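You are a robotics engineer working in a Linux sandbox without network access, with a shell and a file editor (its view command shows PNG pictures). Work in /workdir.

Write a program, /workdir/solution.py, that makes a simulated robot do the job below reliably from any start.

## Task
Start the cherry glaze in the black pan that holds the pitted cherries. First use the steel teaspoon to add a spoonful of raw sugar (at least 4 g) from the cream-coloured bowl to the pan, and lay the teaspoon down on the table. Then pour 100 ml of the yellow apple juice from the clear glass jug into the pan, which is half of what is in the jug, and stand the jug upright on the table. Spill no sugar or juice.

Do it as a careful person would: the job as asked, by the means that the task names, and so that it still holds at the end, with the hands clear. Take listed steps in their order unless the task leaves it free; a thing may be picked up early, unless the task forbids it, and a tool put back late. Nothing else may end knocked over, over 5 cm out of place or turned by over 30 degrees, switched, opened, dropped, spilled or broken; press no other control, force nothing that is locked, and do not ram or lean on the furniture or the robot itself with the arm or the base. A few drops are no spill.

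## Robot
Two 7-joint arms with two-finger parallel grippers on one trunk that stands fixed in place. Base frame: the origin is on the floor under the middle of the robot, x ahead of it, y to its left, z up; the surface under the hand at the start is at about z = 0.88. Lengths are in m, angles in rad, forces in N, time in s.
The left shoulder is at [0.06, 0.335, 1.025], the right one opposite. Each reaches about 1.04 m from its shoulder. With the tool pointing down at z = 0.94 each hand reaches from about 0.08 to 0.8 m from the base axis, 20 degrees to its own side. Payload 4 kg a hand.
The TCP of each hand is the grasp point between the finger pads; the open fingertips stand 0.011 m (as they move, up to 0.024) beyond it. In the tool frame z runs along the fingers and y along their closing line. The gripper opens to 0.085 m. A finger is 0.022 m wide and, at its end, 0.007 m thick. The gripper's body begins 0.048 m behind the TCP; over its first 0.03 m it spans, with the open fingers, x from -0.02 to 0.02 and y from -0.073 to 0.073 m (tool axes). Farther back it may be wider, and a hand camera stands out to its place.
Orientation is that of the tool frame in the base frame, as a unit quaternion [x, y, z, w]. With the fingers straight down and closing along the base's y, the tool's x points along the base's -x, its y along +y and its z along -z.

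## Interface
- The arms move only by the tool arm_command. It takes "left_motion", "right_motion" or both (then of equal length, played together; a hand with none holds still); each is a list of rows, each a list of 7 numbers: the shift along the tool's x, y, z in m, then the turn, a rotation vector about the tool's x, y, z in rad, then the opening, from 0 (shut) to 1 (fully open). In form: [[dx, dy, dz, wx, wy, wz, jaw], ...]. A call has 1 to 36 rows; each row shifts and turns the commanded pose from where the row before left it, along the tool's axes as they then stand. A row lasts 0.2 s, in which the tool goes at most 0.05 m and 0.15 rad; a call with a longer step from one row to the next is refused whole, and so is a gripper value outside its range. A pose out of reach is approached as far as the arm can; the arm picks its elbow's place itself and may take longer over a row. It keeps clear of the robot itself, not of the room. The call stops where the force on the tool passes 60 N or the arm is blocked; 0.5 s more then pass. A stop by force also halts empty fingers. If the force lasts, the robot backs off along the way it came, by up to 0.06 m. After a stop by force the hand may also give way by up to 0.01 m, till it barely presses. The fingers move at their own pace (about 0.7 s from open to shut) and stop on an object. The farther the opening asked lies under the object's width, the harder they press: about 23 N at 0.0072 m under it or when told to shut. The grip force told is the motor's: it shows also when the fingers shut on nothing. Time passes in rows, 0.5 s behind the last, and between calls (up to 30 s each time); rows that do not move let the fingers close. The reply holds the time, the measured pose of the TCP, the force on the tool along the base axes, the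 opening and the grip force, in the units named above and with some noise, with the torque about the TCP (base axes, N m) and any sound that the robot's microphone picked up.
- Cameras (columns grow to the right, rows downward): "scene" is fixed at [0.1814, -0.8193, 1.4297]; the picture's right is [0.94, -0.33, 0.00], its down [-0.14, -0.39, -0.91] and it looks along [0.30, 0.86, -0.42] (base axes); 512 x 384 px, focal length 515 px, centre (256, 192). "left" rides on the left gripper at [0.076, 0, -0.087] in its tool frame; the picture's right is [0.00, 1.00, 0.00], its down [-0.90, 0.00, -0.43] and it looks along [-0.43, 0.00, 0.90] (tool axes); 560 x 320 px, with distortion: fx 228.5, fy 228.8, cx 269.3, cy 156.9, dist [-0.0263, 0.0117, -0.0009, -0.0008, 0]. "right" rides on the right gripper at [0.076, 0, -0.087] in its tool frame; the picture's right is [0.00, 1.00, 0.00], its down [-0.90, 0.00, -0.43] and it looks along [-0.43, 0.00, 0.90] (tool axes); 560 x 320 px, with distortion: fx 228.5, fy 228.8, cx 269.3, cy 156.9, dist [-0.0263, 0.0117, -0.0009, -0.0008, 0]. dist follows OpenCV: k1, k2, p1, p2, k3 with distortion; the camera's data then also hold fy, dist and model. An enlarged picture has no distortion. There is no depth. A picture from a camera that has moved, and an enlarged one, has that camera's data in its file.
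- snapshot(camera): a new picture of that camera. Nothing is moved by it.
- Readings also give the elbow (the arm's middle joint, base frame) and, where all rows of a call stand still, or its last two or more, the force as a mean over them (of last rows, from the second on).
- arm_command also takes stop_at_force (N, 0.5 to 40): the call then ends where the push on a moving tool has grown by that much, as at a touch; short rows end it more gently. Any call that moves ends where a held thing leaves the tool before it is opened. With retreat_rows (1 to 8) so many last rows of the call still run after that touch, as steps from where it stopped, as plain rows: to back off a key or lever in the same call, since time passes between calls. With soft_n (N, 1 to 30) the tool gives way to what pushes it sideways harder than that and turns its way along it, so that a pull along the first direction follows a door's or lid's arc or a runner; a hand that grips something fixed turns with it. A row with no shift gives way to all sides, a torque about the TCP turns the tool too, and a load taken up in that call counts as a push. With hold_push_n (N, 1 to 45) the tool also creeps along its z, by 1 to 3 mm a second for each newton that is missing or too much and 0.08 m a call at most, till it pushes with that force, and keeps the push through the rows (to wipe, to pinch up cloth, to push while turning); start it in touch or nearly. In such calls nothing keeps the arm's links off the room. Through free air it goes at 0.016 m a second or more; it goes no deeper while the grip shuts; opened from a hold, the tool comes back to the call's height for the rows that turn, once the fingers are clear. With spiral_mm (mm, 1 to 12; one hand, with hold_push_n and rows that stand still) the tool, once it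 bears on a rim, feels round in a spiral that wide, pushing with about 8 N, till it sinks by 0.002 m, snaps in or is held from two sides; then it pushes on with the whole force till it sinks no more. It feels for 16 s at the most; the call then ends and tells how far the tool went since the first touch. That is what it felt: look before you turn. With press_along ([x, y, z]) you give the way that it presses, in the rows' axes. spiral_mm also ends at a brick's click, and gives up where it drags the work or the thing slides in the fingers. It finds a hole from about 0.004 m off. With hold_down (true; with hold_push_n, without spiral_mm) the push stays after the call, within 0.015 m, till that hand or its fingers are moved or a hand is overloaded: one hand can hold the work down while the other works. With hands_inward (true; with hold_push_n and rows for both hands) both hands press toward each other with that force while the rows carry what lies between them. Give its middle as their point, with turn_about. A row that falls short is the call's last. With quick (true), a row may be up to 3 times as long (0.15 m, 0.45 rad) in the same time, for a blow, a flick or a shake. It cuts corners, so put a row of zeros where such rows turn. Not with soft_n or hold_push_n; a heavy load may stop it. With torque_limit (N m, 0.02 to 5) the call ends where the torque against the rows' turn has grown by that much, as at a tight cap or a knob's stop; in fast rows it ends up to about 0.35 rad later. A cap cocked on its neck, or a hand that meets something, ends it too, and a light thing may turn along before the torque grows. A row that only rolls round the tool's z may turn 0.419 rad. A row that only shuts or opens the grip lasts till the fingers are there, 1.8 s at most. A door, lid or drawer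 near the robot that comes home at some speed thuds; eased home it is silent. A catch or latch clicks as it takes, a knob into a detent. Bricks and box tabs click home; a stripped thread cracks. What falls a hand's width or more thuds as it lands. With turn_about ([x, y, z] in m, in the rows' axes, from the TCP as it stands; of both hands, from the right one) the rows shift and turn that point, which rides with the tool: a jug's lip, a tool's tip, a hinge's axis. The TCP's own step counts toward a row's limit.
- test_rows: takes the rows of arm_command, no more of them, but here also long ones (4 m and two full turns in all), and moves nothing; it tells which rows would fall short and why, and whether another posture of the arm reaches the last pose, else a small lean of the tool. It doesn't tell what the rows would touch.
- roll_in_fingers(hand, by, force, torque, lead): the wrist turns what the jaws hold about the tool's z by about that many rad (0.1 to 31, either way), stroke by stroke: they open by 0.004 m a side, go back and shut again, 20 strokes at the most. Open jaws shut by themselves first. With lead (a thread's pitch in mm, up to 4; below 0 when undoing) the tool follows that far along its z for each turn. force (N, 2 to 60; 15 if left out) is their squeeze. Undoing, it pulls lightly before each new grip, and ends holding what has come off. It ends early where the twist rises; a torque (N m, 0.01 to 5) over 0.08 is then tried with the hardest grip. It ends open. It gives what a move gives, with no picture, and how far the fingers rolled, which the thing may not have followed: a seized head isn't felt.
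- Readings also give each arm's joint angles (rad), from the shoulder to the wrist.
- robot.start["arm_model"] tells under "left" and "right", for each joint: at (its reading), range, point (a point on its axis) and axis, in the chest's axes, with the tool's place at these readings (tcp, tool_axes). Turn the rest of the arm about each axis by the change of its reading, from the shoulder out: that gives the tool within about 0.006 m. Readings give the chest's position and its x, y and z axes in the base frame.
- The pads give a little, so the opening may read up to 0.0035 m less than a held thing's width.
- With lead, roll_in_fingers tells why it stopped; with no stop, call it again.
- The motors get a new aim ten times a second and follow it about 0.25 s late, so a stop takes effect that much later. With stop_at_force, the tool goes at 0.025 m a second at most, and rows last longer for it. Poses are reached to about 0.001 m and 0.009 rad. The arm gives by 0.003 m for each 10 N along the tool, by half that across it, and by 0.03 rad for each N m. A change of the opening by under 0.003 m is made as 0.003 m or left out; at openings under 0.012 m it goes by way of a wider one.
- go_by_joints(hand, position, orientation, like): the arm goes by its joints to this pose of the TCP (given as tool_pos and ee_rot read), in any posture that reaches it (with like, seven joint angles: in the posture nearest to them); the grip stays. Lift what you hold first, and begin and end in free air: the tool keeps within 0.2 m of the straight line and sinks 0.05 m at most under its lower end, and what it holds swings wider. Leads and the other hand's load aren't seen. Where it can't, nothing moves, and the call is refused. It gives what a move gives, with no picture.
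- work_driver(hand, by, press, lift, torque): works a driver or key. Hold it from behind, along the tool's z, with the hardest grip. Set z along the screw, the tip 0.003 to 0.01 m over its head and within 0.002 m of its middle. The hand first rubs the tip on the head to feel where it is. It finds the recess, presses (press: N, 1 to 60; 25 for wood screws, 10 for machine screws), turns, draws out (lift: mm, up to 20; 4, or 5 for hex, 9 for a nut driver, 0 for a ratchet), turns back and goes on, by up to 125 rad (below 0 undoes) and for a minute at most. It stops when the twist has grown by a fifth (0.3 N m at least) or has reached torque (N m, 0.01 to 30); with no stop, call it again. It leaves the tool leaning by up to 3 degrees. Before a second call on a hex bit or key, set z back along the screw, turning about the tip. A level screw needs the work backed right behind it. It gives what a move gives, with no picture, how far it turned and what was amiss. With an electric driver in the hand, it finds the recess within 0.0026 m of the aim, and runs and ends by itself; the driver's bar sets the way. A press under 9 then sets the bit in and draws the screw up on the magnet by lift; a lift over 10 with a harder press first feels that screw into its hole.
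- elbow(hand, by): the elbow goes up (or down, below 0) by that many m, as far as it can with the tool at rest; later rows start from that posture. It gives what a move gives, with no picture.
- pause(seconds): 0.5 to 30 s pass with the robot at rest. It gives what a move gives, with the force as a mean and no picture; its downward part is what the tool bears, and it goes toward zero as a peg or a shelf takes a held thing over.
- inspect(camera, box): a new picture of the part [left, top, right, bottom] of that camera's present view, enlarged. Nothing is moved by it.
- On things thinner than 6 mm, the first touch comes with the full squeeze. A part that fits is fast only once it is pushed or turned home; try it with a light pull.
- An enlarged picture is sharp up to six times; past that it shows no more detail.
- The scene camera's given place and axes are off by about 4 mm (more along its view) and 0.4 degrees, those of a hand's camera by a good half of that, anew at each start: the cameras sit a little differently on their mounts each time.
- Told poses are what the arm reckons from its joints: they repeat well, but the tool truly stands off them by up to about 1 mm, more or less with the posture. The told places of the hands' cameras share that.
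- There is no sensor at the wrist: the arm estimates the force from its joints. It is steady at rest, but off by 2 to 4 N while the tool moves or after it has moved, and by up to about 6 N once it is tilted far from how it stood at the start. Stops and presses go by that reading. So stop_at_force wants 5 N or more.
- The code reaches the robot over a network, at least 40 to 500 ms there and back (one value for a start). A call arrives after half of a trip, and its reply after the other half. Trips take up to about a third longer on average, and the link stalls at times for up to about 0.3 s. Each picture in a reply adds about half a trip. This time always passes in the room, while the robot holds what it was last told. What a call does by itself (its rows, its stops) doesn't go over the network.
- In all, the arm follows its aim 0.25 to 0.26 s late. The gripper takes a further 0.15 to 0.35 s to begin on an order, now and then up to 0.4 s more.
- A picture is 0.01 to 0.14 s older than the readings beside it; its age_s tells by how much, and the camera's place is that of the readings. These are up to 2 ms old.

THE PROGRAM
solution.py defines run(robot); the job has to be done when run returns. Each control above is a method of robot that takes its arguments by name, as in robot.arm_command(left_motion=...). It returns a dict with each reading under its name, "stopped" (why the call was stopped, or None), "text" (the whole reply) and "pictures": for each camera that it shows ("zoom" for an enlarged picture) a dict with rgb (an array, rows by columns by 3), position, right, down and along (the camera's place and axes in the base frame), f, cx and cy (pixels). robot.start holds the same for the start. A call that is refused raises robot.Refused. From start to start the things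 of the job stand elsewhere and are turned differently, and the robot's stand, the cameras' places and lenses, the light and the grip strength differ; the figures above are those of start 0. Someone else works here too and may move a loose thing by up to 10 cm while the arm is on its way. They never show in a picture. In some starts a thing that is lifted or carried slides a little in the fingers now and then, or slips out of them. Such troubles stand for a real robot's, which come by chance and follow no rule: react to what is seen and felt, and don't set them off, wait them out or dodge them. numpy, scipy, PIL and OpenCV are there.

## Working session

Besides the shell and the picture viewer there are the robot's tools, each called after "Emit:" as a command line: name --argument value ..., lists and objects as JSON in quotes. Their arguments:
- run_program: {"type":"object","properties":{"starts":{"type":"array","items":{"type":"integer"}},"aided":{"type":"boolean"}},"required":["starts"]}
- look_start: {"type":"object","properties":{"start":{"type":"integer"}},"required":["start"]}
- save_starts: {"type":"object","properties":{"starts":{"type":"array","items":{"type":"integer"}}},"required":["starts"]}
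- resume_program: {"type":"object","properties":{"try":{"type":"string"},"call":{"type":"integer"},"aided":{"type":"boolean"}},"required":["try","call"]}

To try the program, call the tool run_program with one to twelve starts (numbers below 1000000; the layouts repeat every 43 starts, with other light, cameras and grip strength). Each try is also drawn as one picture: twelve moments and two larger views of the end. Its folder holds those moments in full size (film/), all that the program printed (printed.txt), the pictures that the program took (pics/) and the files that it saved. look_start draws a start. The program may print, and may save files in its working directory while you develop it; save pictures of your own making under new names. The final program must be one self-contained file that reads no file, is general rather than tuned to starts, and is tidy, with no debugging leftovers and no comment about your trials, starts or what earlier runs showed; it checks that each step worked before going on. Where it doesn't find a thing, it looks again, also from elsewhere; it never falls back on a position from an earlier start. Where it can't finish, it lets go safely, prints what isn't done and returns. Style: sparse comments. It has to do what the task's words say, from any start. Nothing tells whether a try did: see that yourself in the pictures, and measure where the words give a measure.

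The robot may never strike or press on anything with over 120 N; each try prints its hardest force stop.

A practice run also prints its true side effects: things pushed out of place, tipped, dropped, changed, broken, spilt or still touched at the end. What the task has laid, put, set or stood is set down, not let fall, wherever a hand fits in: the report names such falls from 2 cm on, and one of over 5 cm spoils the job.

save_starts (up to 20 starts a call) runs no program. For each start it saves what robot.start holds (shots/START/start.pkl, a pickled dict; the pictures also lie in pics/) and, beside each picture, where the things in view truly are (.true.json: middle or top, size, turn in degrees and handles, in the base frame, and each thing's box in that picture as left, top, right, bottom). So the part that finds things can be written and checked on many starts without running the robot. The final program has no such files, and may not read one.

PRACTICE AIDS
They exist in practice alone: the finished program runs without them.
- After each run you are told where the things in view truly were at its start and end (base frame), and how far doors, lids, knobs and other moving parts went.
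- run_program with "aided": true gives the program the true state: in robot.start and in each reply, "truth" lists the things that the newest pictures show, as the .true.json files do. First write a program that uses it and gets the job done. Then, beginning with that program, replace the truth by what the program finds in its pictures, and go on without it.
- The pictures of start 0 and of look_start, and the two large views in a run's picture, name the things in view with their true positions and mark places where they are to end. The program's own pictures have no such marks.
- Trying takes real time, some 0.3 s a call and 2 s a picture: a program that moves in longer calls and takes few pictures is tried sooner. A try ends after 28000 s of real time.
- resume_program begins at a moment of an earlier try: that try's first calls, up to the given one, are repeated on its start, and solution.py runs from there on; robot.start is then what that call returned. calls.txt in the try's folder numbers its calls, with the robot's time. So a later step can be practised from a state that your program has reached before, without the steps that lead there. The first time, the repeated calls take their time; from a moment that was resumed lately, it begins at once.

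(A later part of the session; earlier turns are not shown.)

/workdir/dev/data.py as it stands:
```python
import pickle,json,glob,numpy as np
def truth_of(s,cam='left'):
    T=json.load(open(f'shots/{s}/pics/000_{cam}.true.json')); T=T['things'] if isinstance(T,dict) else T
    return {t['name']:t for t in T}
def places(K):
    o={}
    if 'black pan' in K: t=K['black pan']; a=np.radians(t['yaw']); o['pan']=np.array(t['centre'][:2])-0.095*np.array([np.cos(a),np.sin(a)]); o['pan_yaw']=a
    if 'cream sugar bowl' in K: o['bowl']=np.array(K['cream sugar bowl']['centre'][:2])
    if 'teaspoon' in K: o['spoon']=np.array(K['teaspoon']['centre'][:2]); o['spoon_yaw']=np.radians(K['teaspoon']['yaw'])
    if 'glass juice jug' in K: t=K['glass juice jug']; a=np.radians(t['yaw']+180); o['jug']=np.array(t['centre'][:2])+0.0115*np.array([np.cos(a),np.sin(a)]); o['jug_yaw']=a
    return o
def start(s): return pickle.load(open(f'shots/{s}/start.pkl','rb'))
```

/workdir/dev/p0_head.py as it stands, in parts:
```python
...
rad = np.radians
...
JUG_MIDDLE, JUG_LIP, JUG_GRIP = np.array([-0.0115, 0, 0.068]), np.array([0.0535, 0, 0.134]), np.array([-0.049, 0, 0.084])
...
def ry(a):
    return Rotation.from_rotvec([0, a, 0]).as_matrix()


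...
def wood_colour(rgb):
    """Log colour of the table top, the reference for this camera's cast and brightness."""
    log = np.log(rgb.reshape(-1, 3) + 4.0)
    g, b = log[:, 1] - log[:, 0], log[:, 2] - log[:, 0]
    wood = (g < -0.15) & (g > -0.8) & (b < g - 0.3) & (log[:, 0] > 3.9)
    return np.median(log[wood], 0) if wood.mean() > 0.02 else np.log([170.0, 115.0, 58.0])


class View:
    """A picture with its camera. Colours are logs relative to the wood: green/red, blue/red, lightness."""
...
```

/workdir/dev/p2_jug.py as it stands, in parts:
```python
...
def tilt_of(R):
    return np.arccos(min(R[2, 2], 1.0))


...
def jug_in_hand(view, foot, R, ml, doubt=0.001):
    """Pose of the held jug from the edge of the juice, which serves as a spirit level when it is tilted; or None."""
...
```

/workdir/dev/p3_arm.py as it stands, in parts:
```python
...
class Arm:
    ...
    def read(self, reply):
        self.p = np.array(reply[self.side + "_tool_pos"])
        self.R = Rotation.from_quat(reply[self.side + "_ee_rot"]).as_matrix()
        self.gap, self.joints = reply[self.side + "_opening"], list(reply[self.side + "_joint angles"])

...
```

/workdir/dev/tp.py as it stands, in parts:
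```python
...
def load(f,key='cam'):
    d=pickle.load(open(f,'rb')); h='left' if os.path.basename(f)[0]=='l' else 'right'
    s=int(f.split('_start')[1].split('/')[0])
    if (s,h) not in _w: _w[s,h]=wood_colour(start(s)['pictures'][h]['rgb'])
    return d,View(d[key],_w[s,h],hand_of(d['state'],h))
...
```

```bash
cd /workdir && cat > v/t24.py <<'E'
import json,re
exec(open('dev/tp.py').read())
def pic(f):
    c={k:(np.array(v) if isinstance(v,list) else v) for k,v in json.load(open(f[:-4]+'.json')).items()}; c['rgb']=cv2.imread(f)[:,:,::-1].copy(); return c
LEANING=ry(rad(-10))@np.diag([1.,-1,-1]); HOLD=(JUG_GRIP-0.024*LEANING[:,2],LEANING)
A=np.array([[0,1,0],[-0.903,0,-0.43],[-0.43,0,0.903]])
for r in sys.argv[1:]:
    r='runs/'+r; wood=wood_colour(pic(r+'/pics/000_right.png')['rgb']); out=[]; n=0; poured=False
    L=[l.split() for l in open(r+'/calls.txt') if l[0].isdigit()]
    pours=[float(L[i][1]) for i in range(len(L)-1) if L[i][3]==L[i+1][3]=='pause']
    for f in sorted(glob.glob(r+'/pics/*_right.png'))[1:]:
        c=pic(f); T=np.array([c['right'],c['down'],c['along']]).T@A; p=c['position']-T@[0.076,0,-0.087]
        R=T@HOLD[1].T; o=p-R@HOLD[0]; t=np.degrees(np.arccos(min(1,R[2,2])))
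        if not 38<t<62 or o[2]>1.0: n=0; continue
        n+=1; poured|=n>2
        if n<2: continue
        DBG.clear(); s=jug_in_hand(View(c,wood),o,R,110 if poured else 200,doubt=15 if poured else 0.001)
        out.append('%.1f %s'%(t,'None' if s is None else '%s tilt %.1f'%((1000*R.T@(s[0]-o+(s[1]-R)@JUG_MIDDLE))[[0,2]].round(),np.degrees(tilt_of(s[1])))+(' POURED %.0f'%(200-110-DBG[-1][1]+2) if poured else '')))
    print(r[5:],'gauge',re.findall(r'with (\d+) ml',open(r+'/printed.txt').read()),'wet %.0f s'%(float(L[-1][1])-pours[0]+4),' | '.join(out))
E
python3 v/t24.py 036_start{119,116,124,114,115,92}
```

```text
036_start119 gauge ['103'] wet 27 s 45.3 [  1. -14.] tilt 47.1 | 45.8 [  1. -18.] tilt 47.9 POURED 96
036_start116 gauge ['103'] wet 63 s 48.5 [2. 3.] tilt 48.1 | 48.2 [5. 2.] tilt 44.9 POURED 75 | 51.0 [6. 3.] tilt 46.8 POURED 93 | 51.9 [6. 3.] tilt 47.1 POURED 98
036_start124 gauge ['113'] wet 30 s 45.7 [2. 1.] tilt 48.2 | 45.8 [ 3. -3.] tilt 48.0 POURED 106
036_start114 gauge ['108'] wet 30 s 44.5 [ 2. -3.] tilt 47.8 | 44.9 [ 2. -7.] tilt 48.0 POURED 104
036_start115 gauge ['98'] wet 42 s 48.1 [5. 1.] tilt 47.9 | 48.1 [9. 2.] tilt 43.7 POURED 57 | 52.3 [9. 1.] tilt 47.0 POURED 96
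036_start92 gauge ['104'] wet 61 s 47.7 [3. 1.] tilt 48.2 | 47.6 [8. 8.] tilt 41.6 POURED 60 | 54.0 [9. 3.] tilt 46.9 POURED 92 | 54.9 [10.  3.] tilt 47.2 POURED 103 | 38.2 [10.  1.] tilt 31.2 POURED 98
```

Emit:
run_program --starts '[128,129,130,131,132,133,134,135,136,137,138,139]' --aided false

```text
start 128: the program ran to its end; ended at 162 s after 92 calls; force stops 0; side effects: none; picture: runs/037_start128/film.png
truly, at the start (base frame, m): teaspoon middle [0.45, 0.226, 0.887], turned 67.0 degrees; cream sugar bowl middle [0.56, 0.2, 0.905], turned -90.0 degrees; black pan middle [0.48, -0.095, 0.933], turned -90.0 degrees; wooden table top [0.6, 0.05, 0.88], turned -90.0 degrees; glass juice jug middle [0.58, -0.263, 0.948], turned -90.0 degrees; pitted cherry middle [0.455, 0.064, 0.895], turned 32.0 degrees; pitted cherry middle [0.481, 0.071, 0.895], turned -51.0 degrees; pitted cherry middle [0.437, 0.043, 0.895], turned -30.0 degrees; pitted cherry middle [0.469, 0.048, 0.895], turned -103.0 degrees; pitted cherry middle [0.513, 0.063, 0.895], turned -143.0 degrees; pitted cherry middle [0.494, 0.046, 0.895], turned 180.0 degrees; pitted cherry middle [0.427, 0.021, 0.895], turned -2.0 degrees; pitted cherry middle [0.455, 0.022, 0.895], turned -78.0 degrees; pitted cherry middle [0.533, 0.048, 0.895], turned 102.0 degrees; pitted cherry middle [0.486, 0.019, 0.896], turned -159.0 degrees; pitted cherry middle [0.518, 0.024, 0.895], turned 127.0 degrees
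truly, at the end (base frame, m): teaspoon middle [0.408, 0.242, 0.887], turned -106.0 degrees; cream sugar bowl middle [0.56, 0.198, 0.905], turned -91.0 degrees; black pan middle [0.48, -0.095, 0.933], turned -90.0 degrees; wooden table top [0.6, 0.05, 0.88], turned -90.0 degrees; glass juice jug middle [0.577, -0.264, 0.948], turned -92.0 degrees; lime middle [0.75, -0.345, 0.924], turned -87.0 degrees; lime middle [0.783, -0.292, 0.925], turned -92.0 degrees; lime middle [0.764, -0.421, 0.925], turned -90.0 degrees; green apple middle [0.811, -0.365, 0.935], turned -90.0 degrees; red cherry middle [0.655, 0.343, 0.896], turned 160.0 degrees; pitted cherry middle [0.538, -0.057, 0.895], turned -15.0 degrees; red cherry middle [0.673, 0.363, 0.896], turned 110.0 degrees; cherry stone middle [0.644, 0.486, 0.887], turned -43.0 degrees; red cherry middle [0.661, 0.317, 0.896], turned -149.0 degrees; cherry stone middle [0.643, 0.498, 0.887], turned -90.0 degrees; steel stone dish middle [0.655, 0.49, 0.895], turned -90.0 degrees
Done, with 106 ml of juice poured

start 129: the program ran to its end; ended at 175 s after 94 calls; force stops 0; side effects: none; picture: runs/037_start129/film.png
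truly, at the start (base frame, m): teaspoon middle [0.352, 0.289, 0.887], turned -20.0 degrees; cream sugar bowl middle [0.56, 0.15, 0.905], turned -90.0 degrees; black pan middle [0.48, -0.145, 0.933], turned -90.0 degrees; wooden table top [0.6, 0.0, 0.88], turned -90.0 degrees; glass juice jug middle [0.58, -0.313, 0.948], turned -90.0 degrees; pitted cherry middle [0.427, -0.029, 0.895], turned -2.0 degrees; pitted cherry middle [0.455, -0.028, 0.895], turned -78.0 degrees; pitted cherry middle [0.486, -0.031, 0.896], turned -159.0 degrees; pitted cherry middle [0.527, -0.047, 0.895], turned 81.0 degrees; pitted cherry middle [0.437, -0.007, 0.895], turned -30.0 degrees; pitted cherry middle [0.55, -0.054, 0.895], turned 153.0 degrees; pitted cherry middle [0.518, -0.026, 0.895], turned 127.0 degrees; pitted cherry middle [0.469, -0.002, 0.895], turned -103.0 degrees; pitted cherry middle [0.494, -0.004, 0.895], turned 180.0 degrees; pitted cherry middle [0.543, -0.028, 0.895], turned 50.0 degrees; pitted cherry middle [0.455, 0.014, 0.895], turned 32.0 degrees
truly, at the end (base frame, m): teaspoon middle [0.392, 0.296, 0.887], turned -105.0 degrees; cream sugar bowl middle [0.559, 0.148, 0.905], turned -90.0 degrees; black pan middle [0.48, -0.145, 0.933], turned -90.0 degrees; wooden table top [0.6, 0.0, 0.88], turned -90.0 degrees; glass juice jug middle [0.578, -0.31, 0.948], turned -90.0 degrees; lime middle [0.75, -0.395, 0.924], turned -87.0 degrees; lime middle [0.783, -0.342, 0.925], turned -92.0 degrees; lime middle [0.764, -0.471, 0.925], turned -90.0 degrees; pitted cherry middle [0.488, -0.136, 0.896], turned 22.0 degrees; green apple middle [0.811, -0.415, 0.935], turned -90.0 degrees; steel stone dish middle [0.655, 0.44, 0.895], turned -90.0 degrees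; red cherry middle [0.655, 0.293, 0.896], turned 160.0 degrees; red cherry middle [0.673, 0.313, 0.896], turned 110.0 degrees; green apple middle [0.859, -0.348, 0.936], turned -90.0 degrees; lime middle [0.864, -0.437, 0.961], turned -75.0 degrees; red cherry middle [0.661, 0.267, 0.896], turned -149.0 degrees
Done, with 104 ml of juice poured

start 130: the program ran to its end; ended at 151 s after 95 calls; force stops 0; side effects: none; picture: runs/037_start130/film.png
truly, at the start (base frame, m): teaspoon middle [0.397, 0.4, 0.887], turned -88.0 degrees; cream sugar bowl middle [0.61, 0.2, 0.905], turned -90.0 degrees; black pan middle [0.53, -0.095, 0.933], turned -90.0 degrees; wooden table top [0.65, 0.05, 0.88], turned -90.0 degrees; glass juice jug middle [0.63, -0.263, 0.948], turned -90.0 degrees; pitted cherry middle [0.477, 0.022, 0.895], turned -2.0 degrees; pitted cherry middle [0.505, 0.064, 0.895], turned 32.0 degrees; pitted cherry middle [0.505, 0.022, 0.895], turned -78.0 degrees; pitted cherry middle [0.487, 0.043, 0.895], turned -30.0 degrees; pitted cherry middle [0.531, 0.071, 0.895], turned -51.0 degrees; pitted cherry middle [0.519, 0.048, 0.895], turned -103.0 degrees; pitted cherry middle [0.536, 0.019, 0.896], turned -159.0 degrees; pitted cherry middle [0.563, 0.063, 0.895], turned -143.0 degrees; pitted cherry middle [0.544, 0.046, 0.895], turned 180.0 degrees; pitted cherry middle [0.577, 0.003, 0.895], turned 81.0 degrees; pitted cherry middle [0.568, 0.024, 0.895], turned 127.0 degrees
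truly, at the end (base frame, m): teaspoon middle [0.451, 0.399, 0.887], turned -106.0 degrees; cream sugar bowl middle [0.609, 0.198, 0.905], turned -91.0 degrees; black pan middle [0.53, -0.095, 0.933], turned -90.0 degrees; wooden table top [0.65, 0.05, 0.88], turned -90.0 degrees; glass juice jug middle [0.632, -0.262, 0.948], turned -90.0 degrees; lime middle [0.8, -0.344, 0.924], turned -87.0 degrees; lime middle [0.834, -0.292, 0.925], turned -92.0 degrees; lime middle [0.814, -0.421, 0.925], turned -90.0 degrees; green apple middle [0.861, -0.365, 0.935], turned -90.0 degrees; pitted cherry middle [0.522, -0.07, 0.897], turned -31.0 degrees; pitted cherry middle [0.545, -0.045, 0.905], turned 142.0 degrees; green apple middle [0.909, -0.298, 0.936], turned -90.0 degrees; lime middle [0.914, -0.387, 0.961], turned -75.0 degrees; green apple middle [0.896, -0.442, 0.934], turned -90.0 degrees; red cherry middle [0.705, 0.343, 0.896], turned 160.0 degrees; pitted cherry middle [0.59, -0.005, 0.896], turned -144.0 degrees
Done, with 103 ml of juice poured

start 131: the program ran to its end; ended at 215 s after 144 calls; force stops 0; side effects: none; picture: runs/037_start131/film.png
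truly, at the start (base frame, m): teaspoon middle [0.46, 0.339, 0.887], turned -127.0 degrees; cream sugar bowl middle [0.61, 0.2, 0.905], turned -90.0 degrees; black pan middle [0.53, -0.095, 0.933], turned -90.0 degrees; wooden table top [0.65, 0.05, 0.88], turned -90.0 degrees; glass juice jug middle [0.63, -0.263, 0.948], turned -90.0 degrees; pitted cherry middle [0.505, 0.064, 0.895], turned 32.0 degrees; pitted cherry middle [0.487, 0.043, 0.895], turned -30.0 degrees; pitted cherry middle [0.531, 0.071, 0.895], turned -51.0 degrees; pitted cherry middle [0.519, 0.048, 0.895], turned -103.0 degrees; pitted cherry middle [0.477, 0.021, 0.895], turned -2.0 degrees; pitted cherry middle [0.505, 0.022, 0.895], turned -78.0 degrees; pitted cherry middle [0.563, 0.063, 0.895], turned -143.0 degrees; pitted cherry middle [0.544, 0.046, 0.895], turned 180.0 degrees; pitted cherry middle [0.536, 0.019, 0.896], turned -159.0 degrees; pitted cherry middle [0.577, 0.003, 0.895], turned 81.0 degrees; pitted cherry middle [0.583, 0.048, 0.895], turned 102.0 degrees
truly, at the end (base frame, m): teaspoon middle [0.462, 0.341, 0.887], turned -106.0 degrees; cream sugar bowl middle [0.61, 0.199, 0.905], turned -90.0 degrees; black pan middle [0.53, -0.095, 0.933], turned -90.0 degrees; wooden table top [0.65, 0.05, 0.88], turned -90.0 degrees; glass juice jug middle [0.61, -0.163, 0.948], turned -85.0 degrees; pitted cherry middle [0.501, -0.081, 0.895], turned 128.0 degrees; pitted cherry middle [0.521, -0.032, 0.896], turned 153.0 degrees; pitted cherry middle [0.566, 0.002, 0.896], turned -31.0 degrees; lime middle [0.8, -0.345, 0.924], turned -87.0 degrees; lime middle [0.833, -0.292, 0.925], turned -92.0 degrees; pitted cherry middle [0.606, 0.033, 0.895], turned -113.0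 degrees; pitted cherry middle [0.514, 0.031, 0.896], turned -147.0 degrees; pitted cherry middle [0.565, 0.041, 0.896], turned -67.0 degrees; pitted cherry middle [0.585, 0.056, 0.897], turned 175.0 degrees; pitted cherry middle [0.537, 0.053, 0.896], turned -87.0 degrees; pitted cherry middle [0.451, 0.031, 0.896], turned 97.0 degrees
Trouble: the jug has slid in the fingers
Done, with 119 ml of juice poured

start 132: the program ran to its end; ended at 158 s after 96 calls; force stops 0; side effects: none; picture: runs/037_start132/film.png
truly, at the start (base frame, m): teaspoon middle [0.486, 0.335, 0.887], turned -156.0 degrees; cream sugar bowl middle [0.66, 0.15, 0.905], turned -90.0 degrees; black pan middle [0.58, -0.145, 0.933], turned -90.0 degrees; wooden table top [0.7, 0.0, 0.88], turned -90.0 degrees; glass juice jug middle [0.68, -0.313, 0.948], turned -90.0 degrees; pitted cherry middle [0.527, -0.029, 0.895], turned -2.0 degrees; pitted cherry middle [0.555, -0.028, 0.895], turned -78.0 degrees; pitted cherry middle [0.537, -0.007, 0.895], turned -30.0 degrees; pitted cherry middle [0.586, -0.031, 0.896], turned -159.0 degrees; pitted cherry middle [0.569, -0.002, 0.895], turned -103.0 degrees; pitted cherry middle [0.555, 0.014, 0.895], turned 32.0 degrees; pitted cherry middle [0.627, -0.047, 0.895], turned 81.0 degrees; pitted cherry middle [0.594, -0.004, 0.895], turned 180.0 degrees; pitted cherry middle [0.618, -0.026, 0.895], turned 127.0 degrees; pitted cherry middle [0.581, 0.021, 0.895], turned -51.0 degrees; pitted cherry middle [0.65, -0.054, 0.895], turned 153.0 degrees
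truly, at the end (base frame, m): teaspoon middle [0.496, 0.335, 0.887], turned -105.0 degrees; cream sugar bowl middle [0.659, 0.147, 0.905], turned -91.0 degrees; black pan middle [0.58, -0.145, 0.933], turned -90.0 degrees; wooden table top [0.7, 0.0, 0.88], turned -90.0 degrees; glass juice jug middle [0.68, -0.313, 0.948], turned -92.0 degrees; lime middle [0.85, -0.395, 0.924], turned -87.0 degrees; lime middle [0.883, -0.342, 0.925], turned -92.0 degrees; lime middle [0.864, -0.471, 0.925], turned -90.0 degrees; green apple middle [0.911, -0.415, 0.935], turned -90.0 degrees; pitted cherry middle [0.597, -0.132, 0.895], turned 36.0 degrees; pitted cherry middle [0.64, -0.106, 0.895], turned -133.0 degrees; pitted cherry middle [0.578, -0.109, 0.897], turned 113.0 degrees; lime middle [0.964, -0.437, 0.961], turned -75.0 degrees; green apple middle [0.959, -0.348, 0.936], turned -90.0 degrees; green apple middle [0.946, -0.492, 0.934], turned -90.0 degrees; pitted cherry middle [0.597, -0.054, 0.896], turned -108.0 degrees
Done, with 111 ml of juice poured

start 133: the program ran to its end; ended at 150 s after 95 calls; force stops 0; side effects: none; picture: runs/037_start133/film.png
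truly, at the start (base frame, m): teaspoon middle [0.495, 0.364, 0.887], turned 169.0 degrees; cream sugar bowl middle [0.549, 0.175, 0.905], turned -180.0 degrees; black pan middle [0.53, -0.095, 0.933], turned -90.0 degrees; wooden table top [0.65, 0.05, 0.88], turned -90.0 degrees; glass juice jug middle [0.63, -0.263, 0.948], turned -90.0 degrees; pitted cherry middle [0.505, 0.064, 0.895], turned 32.0 degrees; pitted cherry middle [0.487, 0.043, 0.895], turned -30.0 degrees; pitted cherry middle [0.531, 0.071, 0.895], turned -51.0 degrees; pitted cherry middle [0.519, 0.048, 0.895], turned -103.0 degrees; pitted cherry middle [0.477, 0.021, 0.895], turned -2.0 degrees; pitted cherry middle [0.505, 0.022, 0.895], turned -78.0 degrees; pitted cherry middle [0.544, 0.046, 0.895], turned 180.0 degrees; pitted cherry middle [0.563, 0.063, 0.895], turned -143.0 degrees; pitted cherry middle [0.536, 0.019, 0.896], turned -159.0 degrees; pitted cherry middle [0.583, 0.048, 0.895], turned 102.0 degrees; pitted cherry middle [0.568, 0.024, 0.895], turned 127.0 degrees
truly, at the end (base frame, m): teaspoon middle [0.498, 0.367, 0.887], turned -106.0 degrees; cream sugar bowl middle [0.548, 0.172, 0.905], turned 180.0 degrees; black pan middle [0.53, -0.095, 0.933], turned -90.0 degrees; wooden table top [0.65, 0.05, 0.88], turned -90.0 degrees; glass juice jug middle [0.631, -0.26, 0.948], turned -90.0 degrees; lime middle [0.8, -0.345, 0.924], turned -87.0 degrees; lime middle [0.833, -0.292, 0.925], turned -92.0 degrees; lime middle [0.814, -0.421, 0.925], turned -90.0 degrees; green apple middle [0.861, -0.365, 0.935], turned -90.0 degrees; pitted cherry middle [0.591, -0.051, 0.896], turned -105.0 degrees; pitted cherry middle [0.536, -0.046, 0.896], turned -26.0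 degrees; green apple middle [0.909, -0.298, 0.936], turned -90.0 degrees; lime middle [0.914, -0.387, 0.961], turned -75.0 degrees; pitted cherry middle [0.467, -0.055, 0.895], turned -30.0 degrees; red cherry middle [0.705, 0.343, 0.896], turned 160.0 degrees; green apple middle [0.896, -0.442, 0.934], turned -90.0 degrees
Done, with 109 ml of juice poured

start 134: the program ran to its end; ended at 178 s after 96 calls; force stops 0; side effects: none; picture: runs/037_start134/film.png
truly, at the start (base frame, m): teaspoon middle [0.382, 0.305, 0.887], turned 101.0 degrees; cream sugar bowl middle [0.61, 0.25, 0.905], turned -90.0 degrees; black pan middle [0.53, -0.045, 0.933], turned -90.0 degrees; wooden table top [0.65, 0.1, 0.88], turned -90.0 degrees; glass juice jug middle [0.63, -0.213, 0.948], turned -90.0 degrees; pitted cherry middle [0.505, 0.114, 0.895], turned 32.0 degrees; pitted cherry middle [0.487, 0.093, 0.895], turned -30.0 degrees; pitted cherry middle [0.531, 0.121, 0.895], turned -51.0 degrees; pitted cherry middle [0.477, 0.072, 0.895], turned -2.0 degrees; pitted cherry middle [0.519, 0.098, 0.895], turned -103.0 degrees; pitted cherry middle [0.505, 0.072, 0.895], turned -78.0 degrees; pitted cherry middle [0.544, 0.096, 0.895], turned 180.0 degrees; pitted cherry middle [0.563, 0.113, 0.895], turned -143.0 degrees; pitted cherry middle [0.536, 0.069, 0.896], turned -159.0 degrees; pitted cherry middle [0.583, 0.098, 0.895], turned 102.0 degrees; pitted cherry middle [0.568, 0.074, 0.895], turned 127.0 degrees
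truly, at the end (base frame, m): teaspoon middle [0.448, 0.304, 0.887], turned -105.0 degrees; cream sugar bowl middle [0.609, 0.249, 0.905], turned -91.0 degrees; black pan middle [0.53, -0.045, 0.933], turned -90.0 degrees; wooden table top [0.65, 0.1, 0.88], turned -90.0 degrees; glass juice jug middle [0.63, -0.212, 0.948], turned -92.0 degrees; lime middle [0.8, -0.294, 0.924], turned -87.0 degrees; lime middle [0.834, -0.242, 0.925], turned -92.0 degrees; lime middle [0.814, -0.371, 0.925], turned -90.0 degrees; green apple middle [0.861, -0.315, 0.935], turned -90.0 degrees; pitted cherry middle [0.571, -0.024, 0.895], turned -153.0 degrees; pitted cherry middle [0.549, -0.003, 0.895], turned 159.0 degrees; green apple middle [0.909, -0.248, 0.936], turned -90.0 degrees; lime middle [0.914, -0.337, 0.961], turned -75.0 degrees; red cherry middle [0.705, 0.393, 0.896], turned 160.0 degrees; red cherry middle [0.711, 0.367, 0.896], turned -149.0 degrees; pitted cherry middle [0.518, 0.026, 0.896], turned -46.0 degrees
Done, with 103 ml of juice poured

start 135: the program ran to its end; ended at 258 s after 169 calls; force stops 0; side effects: none; picture: runs/037_start135/film.png
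truly, at the start (base frame, m): teaspoon middle [0.524, 0.325, 0.887], turned 158.0 degrees; cream sugar bowl middle [0.66, 0.15, 0.905], turned -90.0 degrees; black pan middle [0.58, -0.145, 0.933], turned -90.0 degrees; wooden table top [0.7, 0.0, 0.88], turned -90.0 degrees; glass juice jug middle [0.68, -0.313, 0.948], turned -90.0 degrees; pitted cherry middle [0.537, -0.007, 0.895], turned -30.0 degrees; pitted cherry middle [0.555, 0.014, 0.895], turned 32.0 degrees; pitted cherry middle [0.527, -0.029, 0.895], turned -2.0 degrees; pitted cherry middle [0.569, -0.002, 0.895], turned -103.0 degrees; pitted cherry middle [0.555, -0.028, 0.895], turned -78.0 degrees; pitted cherry middle [0.581, 0.021, 0.895], turned -51.0 degrees; pitted cherry middle [0.586, -0.031, 0.896], turned -159.0 degrees; pitted cherry middle [0.594, -0.004, 0.895], turned 180.0 degrees; pitted cherry middle [0.613, 0.013, 0.895], turned -143.0 degrees; pitted cherry middle [0.627, -0.047, 0.895], turned 81.0 degrees; pitted cherry middle [0.618, -0.026, 0.895], turned 127.0 degrees
truly, at the end (base frame, m): teaspoon middle [0.523, 0.328, 0.887], turned -106.0 degrees; cream sugar bowl middle [0.659, 0.147, 0.905], turned -91.0 degrees; black pan middle [0.58, -0.145, 0.933], turned -90.0 degrees; wooden table top [0.7, 0.0, 0.88], turned -90.0 degrees; glass juice jug middle [0.671, -0.208, 0.948], turned -72.0 degrees; pitted cherry middle [0.575, -0.132, 0.896], turned -12.0 degrees; pitted cherry middle [0.539, -0.109, 0.897], turned 155.0 degrees; lime middle [0.85, -0.395, 0.924], turned -87.0 degrees; lime middle [0.883, -0.342, 0.925], turned -92.0 degrees; pitted cherry middle [0.628, -0.024, 0.896], turned 152.0 degrees; pitted cherry middle [0.552, -0.043, 0.896], turned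 -64.0 degrees; pitted cherry middle [0.656, -0.018, 0.896], turned -164.0 degrees; pitted cherry middle [0.526, -0.052, 0.897], turned 136.0 degrees; pitted cherry middle [0.587, -0.02, 0.897], turned 111.0 degrees; green apple middle [0.911, -0.415, 0.935], turned -90.0 degrees; pitted cherry middle [0.59, 0.007, 0.895], turned 23.0 degrees
Trouble: stopped in row 11 (left hand): the held thing left the tool; the commanded pose is now the measured one
Trouble: the jug has slid in the fingers
Done, with 110 ml of juice poured

start 136: the program ran to its end; ended at 192 s after 107 calls; force stops 0; side effects: none; picture: runs/037_start136/film.png
truly, at the start (base frame, m): teaspoon middle [0.39, 0.356, 0.887], turned 55.0 degrees; cream sugar bowl middle [0.61, 0.2, 0.905], turned -90.0 degrees; black pan middle [0.53, -0.095, 0.933], turned -90.0 degrees; wooden table top [0.65, 0.05, 0.88], turned -90.0 degrees; glass juice jug middle [0.63, -0.263, 0.948], turned -90.0 degrees; pitted cherry middle [0.477, 0.021, 0.895], turned -2.0 degrees; pitted cherry middle [0.487, 0.043, 0.895], turned -30.0 degrees; pitted cherry middle [0.505, 0.022, 0.895], turned -78.0 degrees; pitted cherry middle [0.536, 0.019, 0.896], turned -159.0 degrees; pitted cherry middle [0.519, 0.048, 0.895], turned -103.0 degrees; pitted cherry middle [0.505, 0.064, 0.895], turned 32.0 degrees; pitted cherry middle [0.544, 0.046, 0.895], turned 180.0 degrees; pitted cherry middle [0.531, 0.071, 0.895], turned -51.0 degrees; pitted cherry middle [0.577, 0.003, 0.895], turned 81.0 degrees; pitted cherry middle [0.568, 0.024, 0.895], turned 127.0 degrees; pitted cherry middle [0.563, 0.063, 0.895], turned -143.0 degrees
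truly, at the end (base frame, m): teaspoon middle [0.464, 0.268, 0.887], turned -105.0 degrees; cream sugar bowl middle [0.61, 0.2, 0.905], turned -90.0 degrees; black pan middle [0.53, -0.095, 0.933], turned -90.0 degrees; wooden table top [0.65, 0.05, 0.88], turned -90.0 degrees; glass juice jug middle [0.622, -0.269, 0.948], turned -102.0 degrees; lime middle [0.8, -0.345, 0.924], turned -87.0 degrees; lime middle [0.833, -0.292, 0.925], turned -92.0 degrees; lime middle [0.814, -0.421, 0.925], turned -90.0 degrees; green apple middle [0.861, -0.365, 0.935], turned -90.0 degrees; pitted cherry middle [0.482, -0.067, 0.895], turned -49.0 degrees; green apple middle [0.909, -0.298, 0.936], turned -90.0 degrees; lime middle [0.914, -0.387, 0.961], turned -75.0 degrees; red cherry middle [0.705, 0.343, 0.896], turned 160.0 degrees; pitted cherry middle [0.523, -0.032, 0.896], turned 127.0 degrees; red cherry middle [0.711, 0.317, 0.896], turned -149.0 degrees; red cherry middle [0.723, 0.363, 0.896], turned 110.0 degrees
Done, with 101 ml of juice poured

start 137: the program ran to its end; ended at 181 s after 101 calls; force stops 0; side effects: none; picture: runs/037_start137/film.png
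truly, at the start (base frame, m): teaspoon middle [0.489, 0.244, 0.887], turned 80.0 degrees; cream sugar bowl middle [0.61, 0.15, 0.905], turned -90.0 degrees; black pan middle [0.53, -0.145, 0.933], turned -90.0 degrees; glass juice jug middle [0.63, -0.313, 0.948], turned -90.0 degrees; pitted cherry middle [0.477, -0.028, 0.895], turned -2.0 degrees; pitted cherry middle [0.505, -0.028, 0.895], turned -78.0 degrees; pitted cherry middle [0.487, -0.007, 0.895], turned -30.0 degrees; pitted cherry middle [0.536, -0.031, 0.896], turned -159.0 degrees; pitted cherry middle [0.577, -0.047, 0.895], turned 81.0 degrees; pitted cherry middle [0.519, -0.002, 0.895], turned -103.0 degrees; pitted cherry middle [0.505, 0.014, 0.895], turned 32.0 degrees; pitted cherry middle [0.568, -0.026, 0.895], turned 127.0 degrees; pitted cherry middle [0.544, -0.004, 0.895], turned 180.0 degrees; pitted cherry middle [0.6, -0.053, 0.895], turned 153.0 degrees; pitted cherry middle [0.593, -0.028, 0.895], turned 50.0 degrees; pitted cherry middle [0.531, 0.021, 0.895], turned -51.0 degrees
truly, at the end (base frame, m): teaspoon middle [0.489, 0.24, 0.887], turned -106.0 degrees; cream sugar bowl middle [0.61, 0.15, 0.905], turned -89.0 degrees; black pan middle [0.53, -0.145, 0.933], turned -90.0 degrees; wooden table top [0.65, 0.0, 0.88], turned -90.0 degrees; glass juice jug middle [0.628, -0.312, 0.948], turned -91.0 degrees; lime middle [0.8, -0.394, 0.924], turned -87.0 degrees; lime middle [0.834, -0.342, 0.925], turned -92.0 degrees; lime middle [0.814, -0.471, 0.925], turned -90.0 degrees; green apple middle [0.861, -0.415, 0.935], turned -90.0 degrees; pitted cherry middle [0.566, -0.122, 0.896], turned -158.0 degrees; pitted cherry middle [0.595, -0.107, 0.895], turned -122.0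 degrees; green apple middle [0.909, -0.348, 0.936], turned -90.0 degrees; lime middle [0.914, -0.437, 0.961], turned -75.0 degrees; steel stone dish middle [0.705, 0.44, 0.895], turned -90.0 degrees; pitted cherry middle [0.592, -0.067, 0.896], turned -165.0 degrees; green apple middle [0.896, -0.492, 0.934], turned -90.0 degrees
Trouble: the jug is not where it was
Done, with 107 ml of juice poured

start 138: the program ran to its end; ended at 191 s after 98 calls; force stops 0; side effects: none; picture: runs/037_start138/film.png
truly, at the start (base frame, m): teaspoon middle [0.455, 0.29, 0.887], turned -31.0 degrees; cream sugar bowl middle [0.61, 0.25, 0.905], turned -90.0 degrees; black pan middle [0.53, -0.045, 0.933], turned -90.0 degrees; wooden table top [0.65, 0.1, 0.88], turned -90.0 degrees; glass juice jug middle [0.63, -0.213, 0.948], turned -90.0 degrees; pitted cherry middle [0.505, 0.114, 0.895], turned 32.0 degrees; pitted cherry middle [0.487, 0.093, 0.895], turned -30.0 degrees; pitted cherry middle [0.477, 0.071, 0.895], turned -2.0 degrees; pitted cherry middle [0.531, 0.121, 0.895], turned -51.0 degrees; pitted cherry middle [0.519, 0.098, 0.895], turned -103.0 degrees; pitted cherry middle [0.505, 0.072, 0.895], turned -78.0 degrees; pitted cherry middle [0.544, 0.096, 0.895], turned 180.0 degrees; pitted cherry middle [0.563, 0.113, 0.895], turned -143.0 degrees; pitted cherry middle [0.536, 0.069, 0.896], turned -159.0 degrees; pitted cherry middle [0.583, 0.098, 0.895], turned 102.0 degrees; pitted cherry middle [0.577, 0.053, 0.895], turned 81.0 degrees
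truly, at the end (base frame, m): teaspoon middle [0.452, 0.29, 0.887], turned -105.0 degrees; cream sugar bowl middle [0.609, 0.247, 0.905], turned -91.0 degrees; black pan middle [0.53, -0.045, 0.933], turned -90.0 degrees; wooden table top [0.65, 0.1, 0.88], turned -90.0 degrees; glass juice jug middle [0.622, -0.215, 0.948], turned -100.0 degrees; lime middle [0.8, -0.295, 0.924], turned -87.0 degrees; lime middle [0.833, -0.242, 0.925], turned -92.0 degrees; lime middle [0.814, -0.371, 0.925], turned -90.0 degrees; green apple middle [0.861, -0.315, 0.935], turned -90.0 degrees; pitted cherry middle [0.55, 0.014, 0.897], turned 102.0 degrees; red cherry middle [0.705, 0.393, 0.896], turned 160.0 degrees; green apple middle [0.909, -0.248, 0.936], turned -90.0 degrees; lime middle [0.914, -0.337, 0.961], turned -75.0 degrees; red cherry middle [0.711, 0.367, 0.896], turned -149.0 degrees; green apple middle [0.896, -0.392, 0.934], turned -90.0 degrees; red cherry middle [0.723, 0.413, 0.896], turned 110.0 degrees
Done, with 110 ml of juice poured

start 139: the program ran to its end; ended at 159 s after 93 calls; force stops 0; side effects: none; picture: runs/037_start139/film.png
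truly, at the start (base frame, m): teaspoon middle [0.405, 0.352, 0.887], turned -63.0 degrees; cream sugar bowl middle [0.61, 0.15, 0.905], turned -90.0 degrees; black pan middle [0.53, -0.145, 0.933], turned -90.0 degrees; wooden table top [0.65, 0.0, 0.88], turned -90.0 degrees; glass juice jug middle [0.63, -0.313, 0.948], turned -90.0 degrees; pitted cherry middle [0.505, 0.014, 0.895], turned 32.0 degrees; pitted cherry middle [0.487, -0.007, 0.895], turned -30.0 degrees; pitted cherry middle [0.477, -0.029, 0.895], turned -2.0 degrees; pitted cherry middle [0.531, 0.021, 0.895], turned -51.0 degrees; pitted cherry middle [0.519, -0.002, 0.895], turned -103.0 degrees; pitted cherry middle [0.505, -0.028, 0.895], turned -78.0 degrees; pitted cherry middle [0.544, -0.004, 0.895], turned 180.0 degrees; pitted cherry middle [0.563, 0.013, 0.895], turned -143.0 degrees; pitted cherry middle [0.536, -0.031, 0.896], turned -159.0 degrees; pitted cherry middle [0.583, -0.002, 0.895], turned 102.0 degrees; pitted cherry middle [0.568, -0.026, 0.895], turned 127.0 degrees
truly, at the end (base frame, m): teaspoon middle [0.446, 0.352, 0.887], turned -105.0 degrees; cream sugar bowl middle [0.609, 0.146, 0.905], turned -91.0 degrees; black pan middle [0.53, -0.145, 0.933], turned -90.0 degrees; wooden table top [0.65, 0.0, 0.88], turned -90.0 degrees; glass juice jug middle [0.632, -0.311, 0.948], turned -90.0 degrees; lime middle [0.8, -0.395, 0.924], turned -87.0 degrees; lime middle [0.833, -0.342, 0.925], turned -92.0 degrees; lime middle [0.814, -0.471, 0.925], turned -90.0 degrees; green apple middle [0.861, -0.415, 0.935], turned -90.0 degrees; pitted cherry middle [0.523, -0.136, 0.895], turned -173.0 degrees; pitted cherry middle [0.6, -0.097, 0.895], turned -114.0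 degrees; pitted cherry middle [0.544, -0.098, 0.896], turned 130.0 degrees; green apple middle [0.909, -0.348, 0.936], turned -90.0 degrees; lime middle [0.914, -0.437, 0.961], turned -75.0 degrees; green apple middle [0.896, -0.492, 0.934], turned -90.0 degrees; steel stone dish middle [0.705, 0.44, 0.895], turned -90.0 degrees
Done, with 106 ml of juice poured
```

```bash
cd /workdir; python3 v/t24.py 037_start{128..139}; python3 v/t15.py 037_start{128..139}
```

```text
037_start128 gauge ['106'] wet 28 s 47.9 [ 4. -1.] tilt 48.0 | 47.7 [ 4. -5.] tilt 47.5 POURED 102
037_start129 gauge ['104'] wet 29 s 48.2 [1. 1.] tilt 48.1 | 48.2 [ 2. -2.] tilt 48.0 POURED 99
037_start130 gauge ['103'] wet 27 s 48.5 [0. 5.] tilt 48.2 | 48.6 [1. 0.] tilt 47.8 POURED 100
037_start131 gauge ['119'] wet 59 s 49.5 [ 6. -0.] tilt 47.3 | 49.8 [ 7. -4.] tilt 46.9 POURED 99 | 51.1 [ 9. -2.] tilt 45.6 POURED 98 | 53.7 [ 9. -2.] tilt 48.1 POURED 109
037_start132 gauge ['111'] wet 27 s 48.9 [ 3. -1.] tilt 48.0 | 49.3 [ 4. -4.] tilt 48.3 POURED 108
037_start133 gauge ['109'] wet 26 s 48.5 [ 2. -3.] tilt 48.4 | 48.6 [ 3. -6.] tilt 48.0 POURED 101
037_start134 gauge ['103'] wet 29 s 48.2 [1. 3.] tilt 48.3 | 47.4 [ 1. -0.] tilt 47.1 POURED 101
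037_start135 gauge ['110'] wet 61 s 46.4 [ 1. -2.] tilt 48.2 | 46.2 [ 4. -5.] tilt 45.6 POURED 100 | 48.8 [ 7. -1.] tilt 43.4 POURED 102 | 53.3 [ 7. -2.] tilt 47.6 POURED 104
037_start136 gauge ['101'] wet 29 s 48.5 [4. 0.] tilt 48.0 | 48.3 [ 4. -3.] tilt 47.8 POURED 103
037_start137 gauge ['107'] wet 28 s 45.0 [ 0. -5.] tilt 48.0 | 45.1 [ 1. -8.] tilt 47.9 POURED 102
037_start138 gauge ['110'] wet 33 s 43.8 [ 1. -5.] tilt 47.9 | 44.0 [ 1. -9.] tilt 47.9 POURED 103
037_start139 gauge ['106'] wet 28 s 48.0 [ 1. -0.] tilt 48.1 | 47.7 [ 1. -5.] tilt 47.6 POURED 101
037_start128 pours at ['137.9'] levels [46.6, 46.6, 20.5]
037_start129 pours at ['150.3'] levels [50.3, 50.5, 24.8]
037_start130 pours at ['127.8'] levels [52.3, 52.5, 27.0]
037_start131 pours at ['160.8', '176.9', '193.2'] levels [49.7, 50.5, 49.5, 49.4]
037_start132 pours at ['134.7'] levels [50.9, 50.3, 23.6]
037_start133 pours at ['127.8'] levels [46.1, 45.3, 19.1]
037_start134 pours at ['152.9'] levels [51.5, 51.2, 25.9]
037_start135 pours at ['201.7', '218.4', '235.7'] levels [49.1, 48.3, 48.8, 47.9]
037_start136 pours at ['166.9'] levels [49.3, 49.1]
037_start137 pours at ['156.7'] levels [50.2, 51.2, 23.7]
037_start138 pours at ['161.8'] levels [51.2, 51.0]
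037_start139 pours at ['135.4'] levels [48.0, 47.7, 22.0]
```

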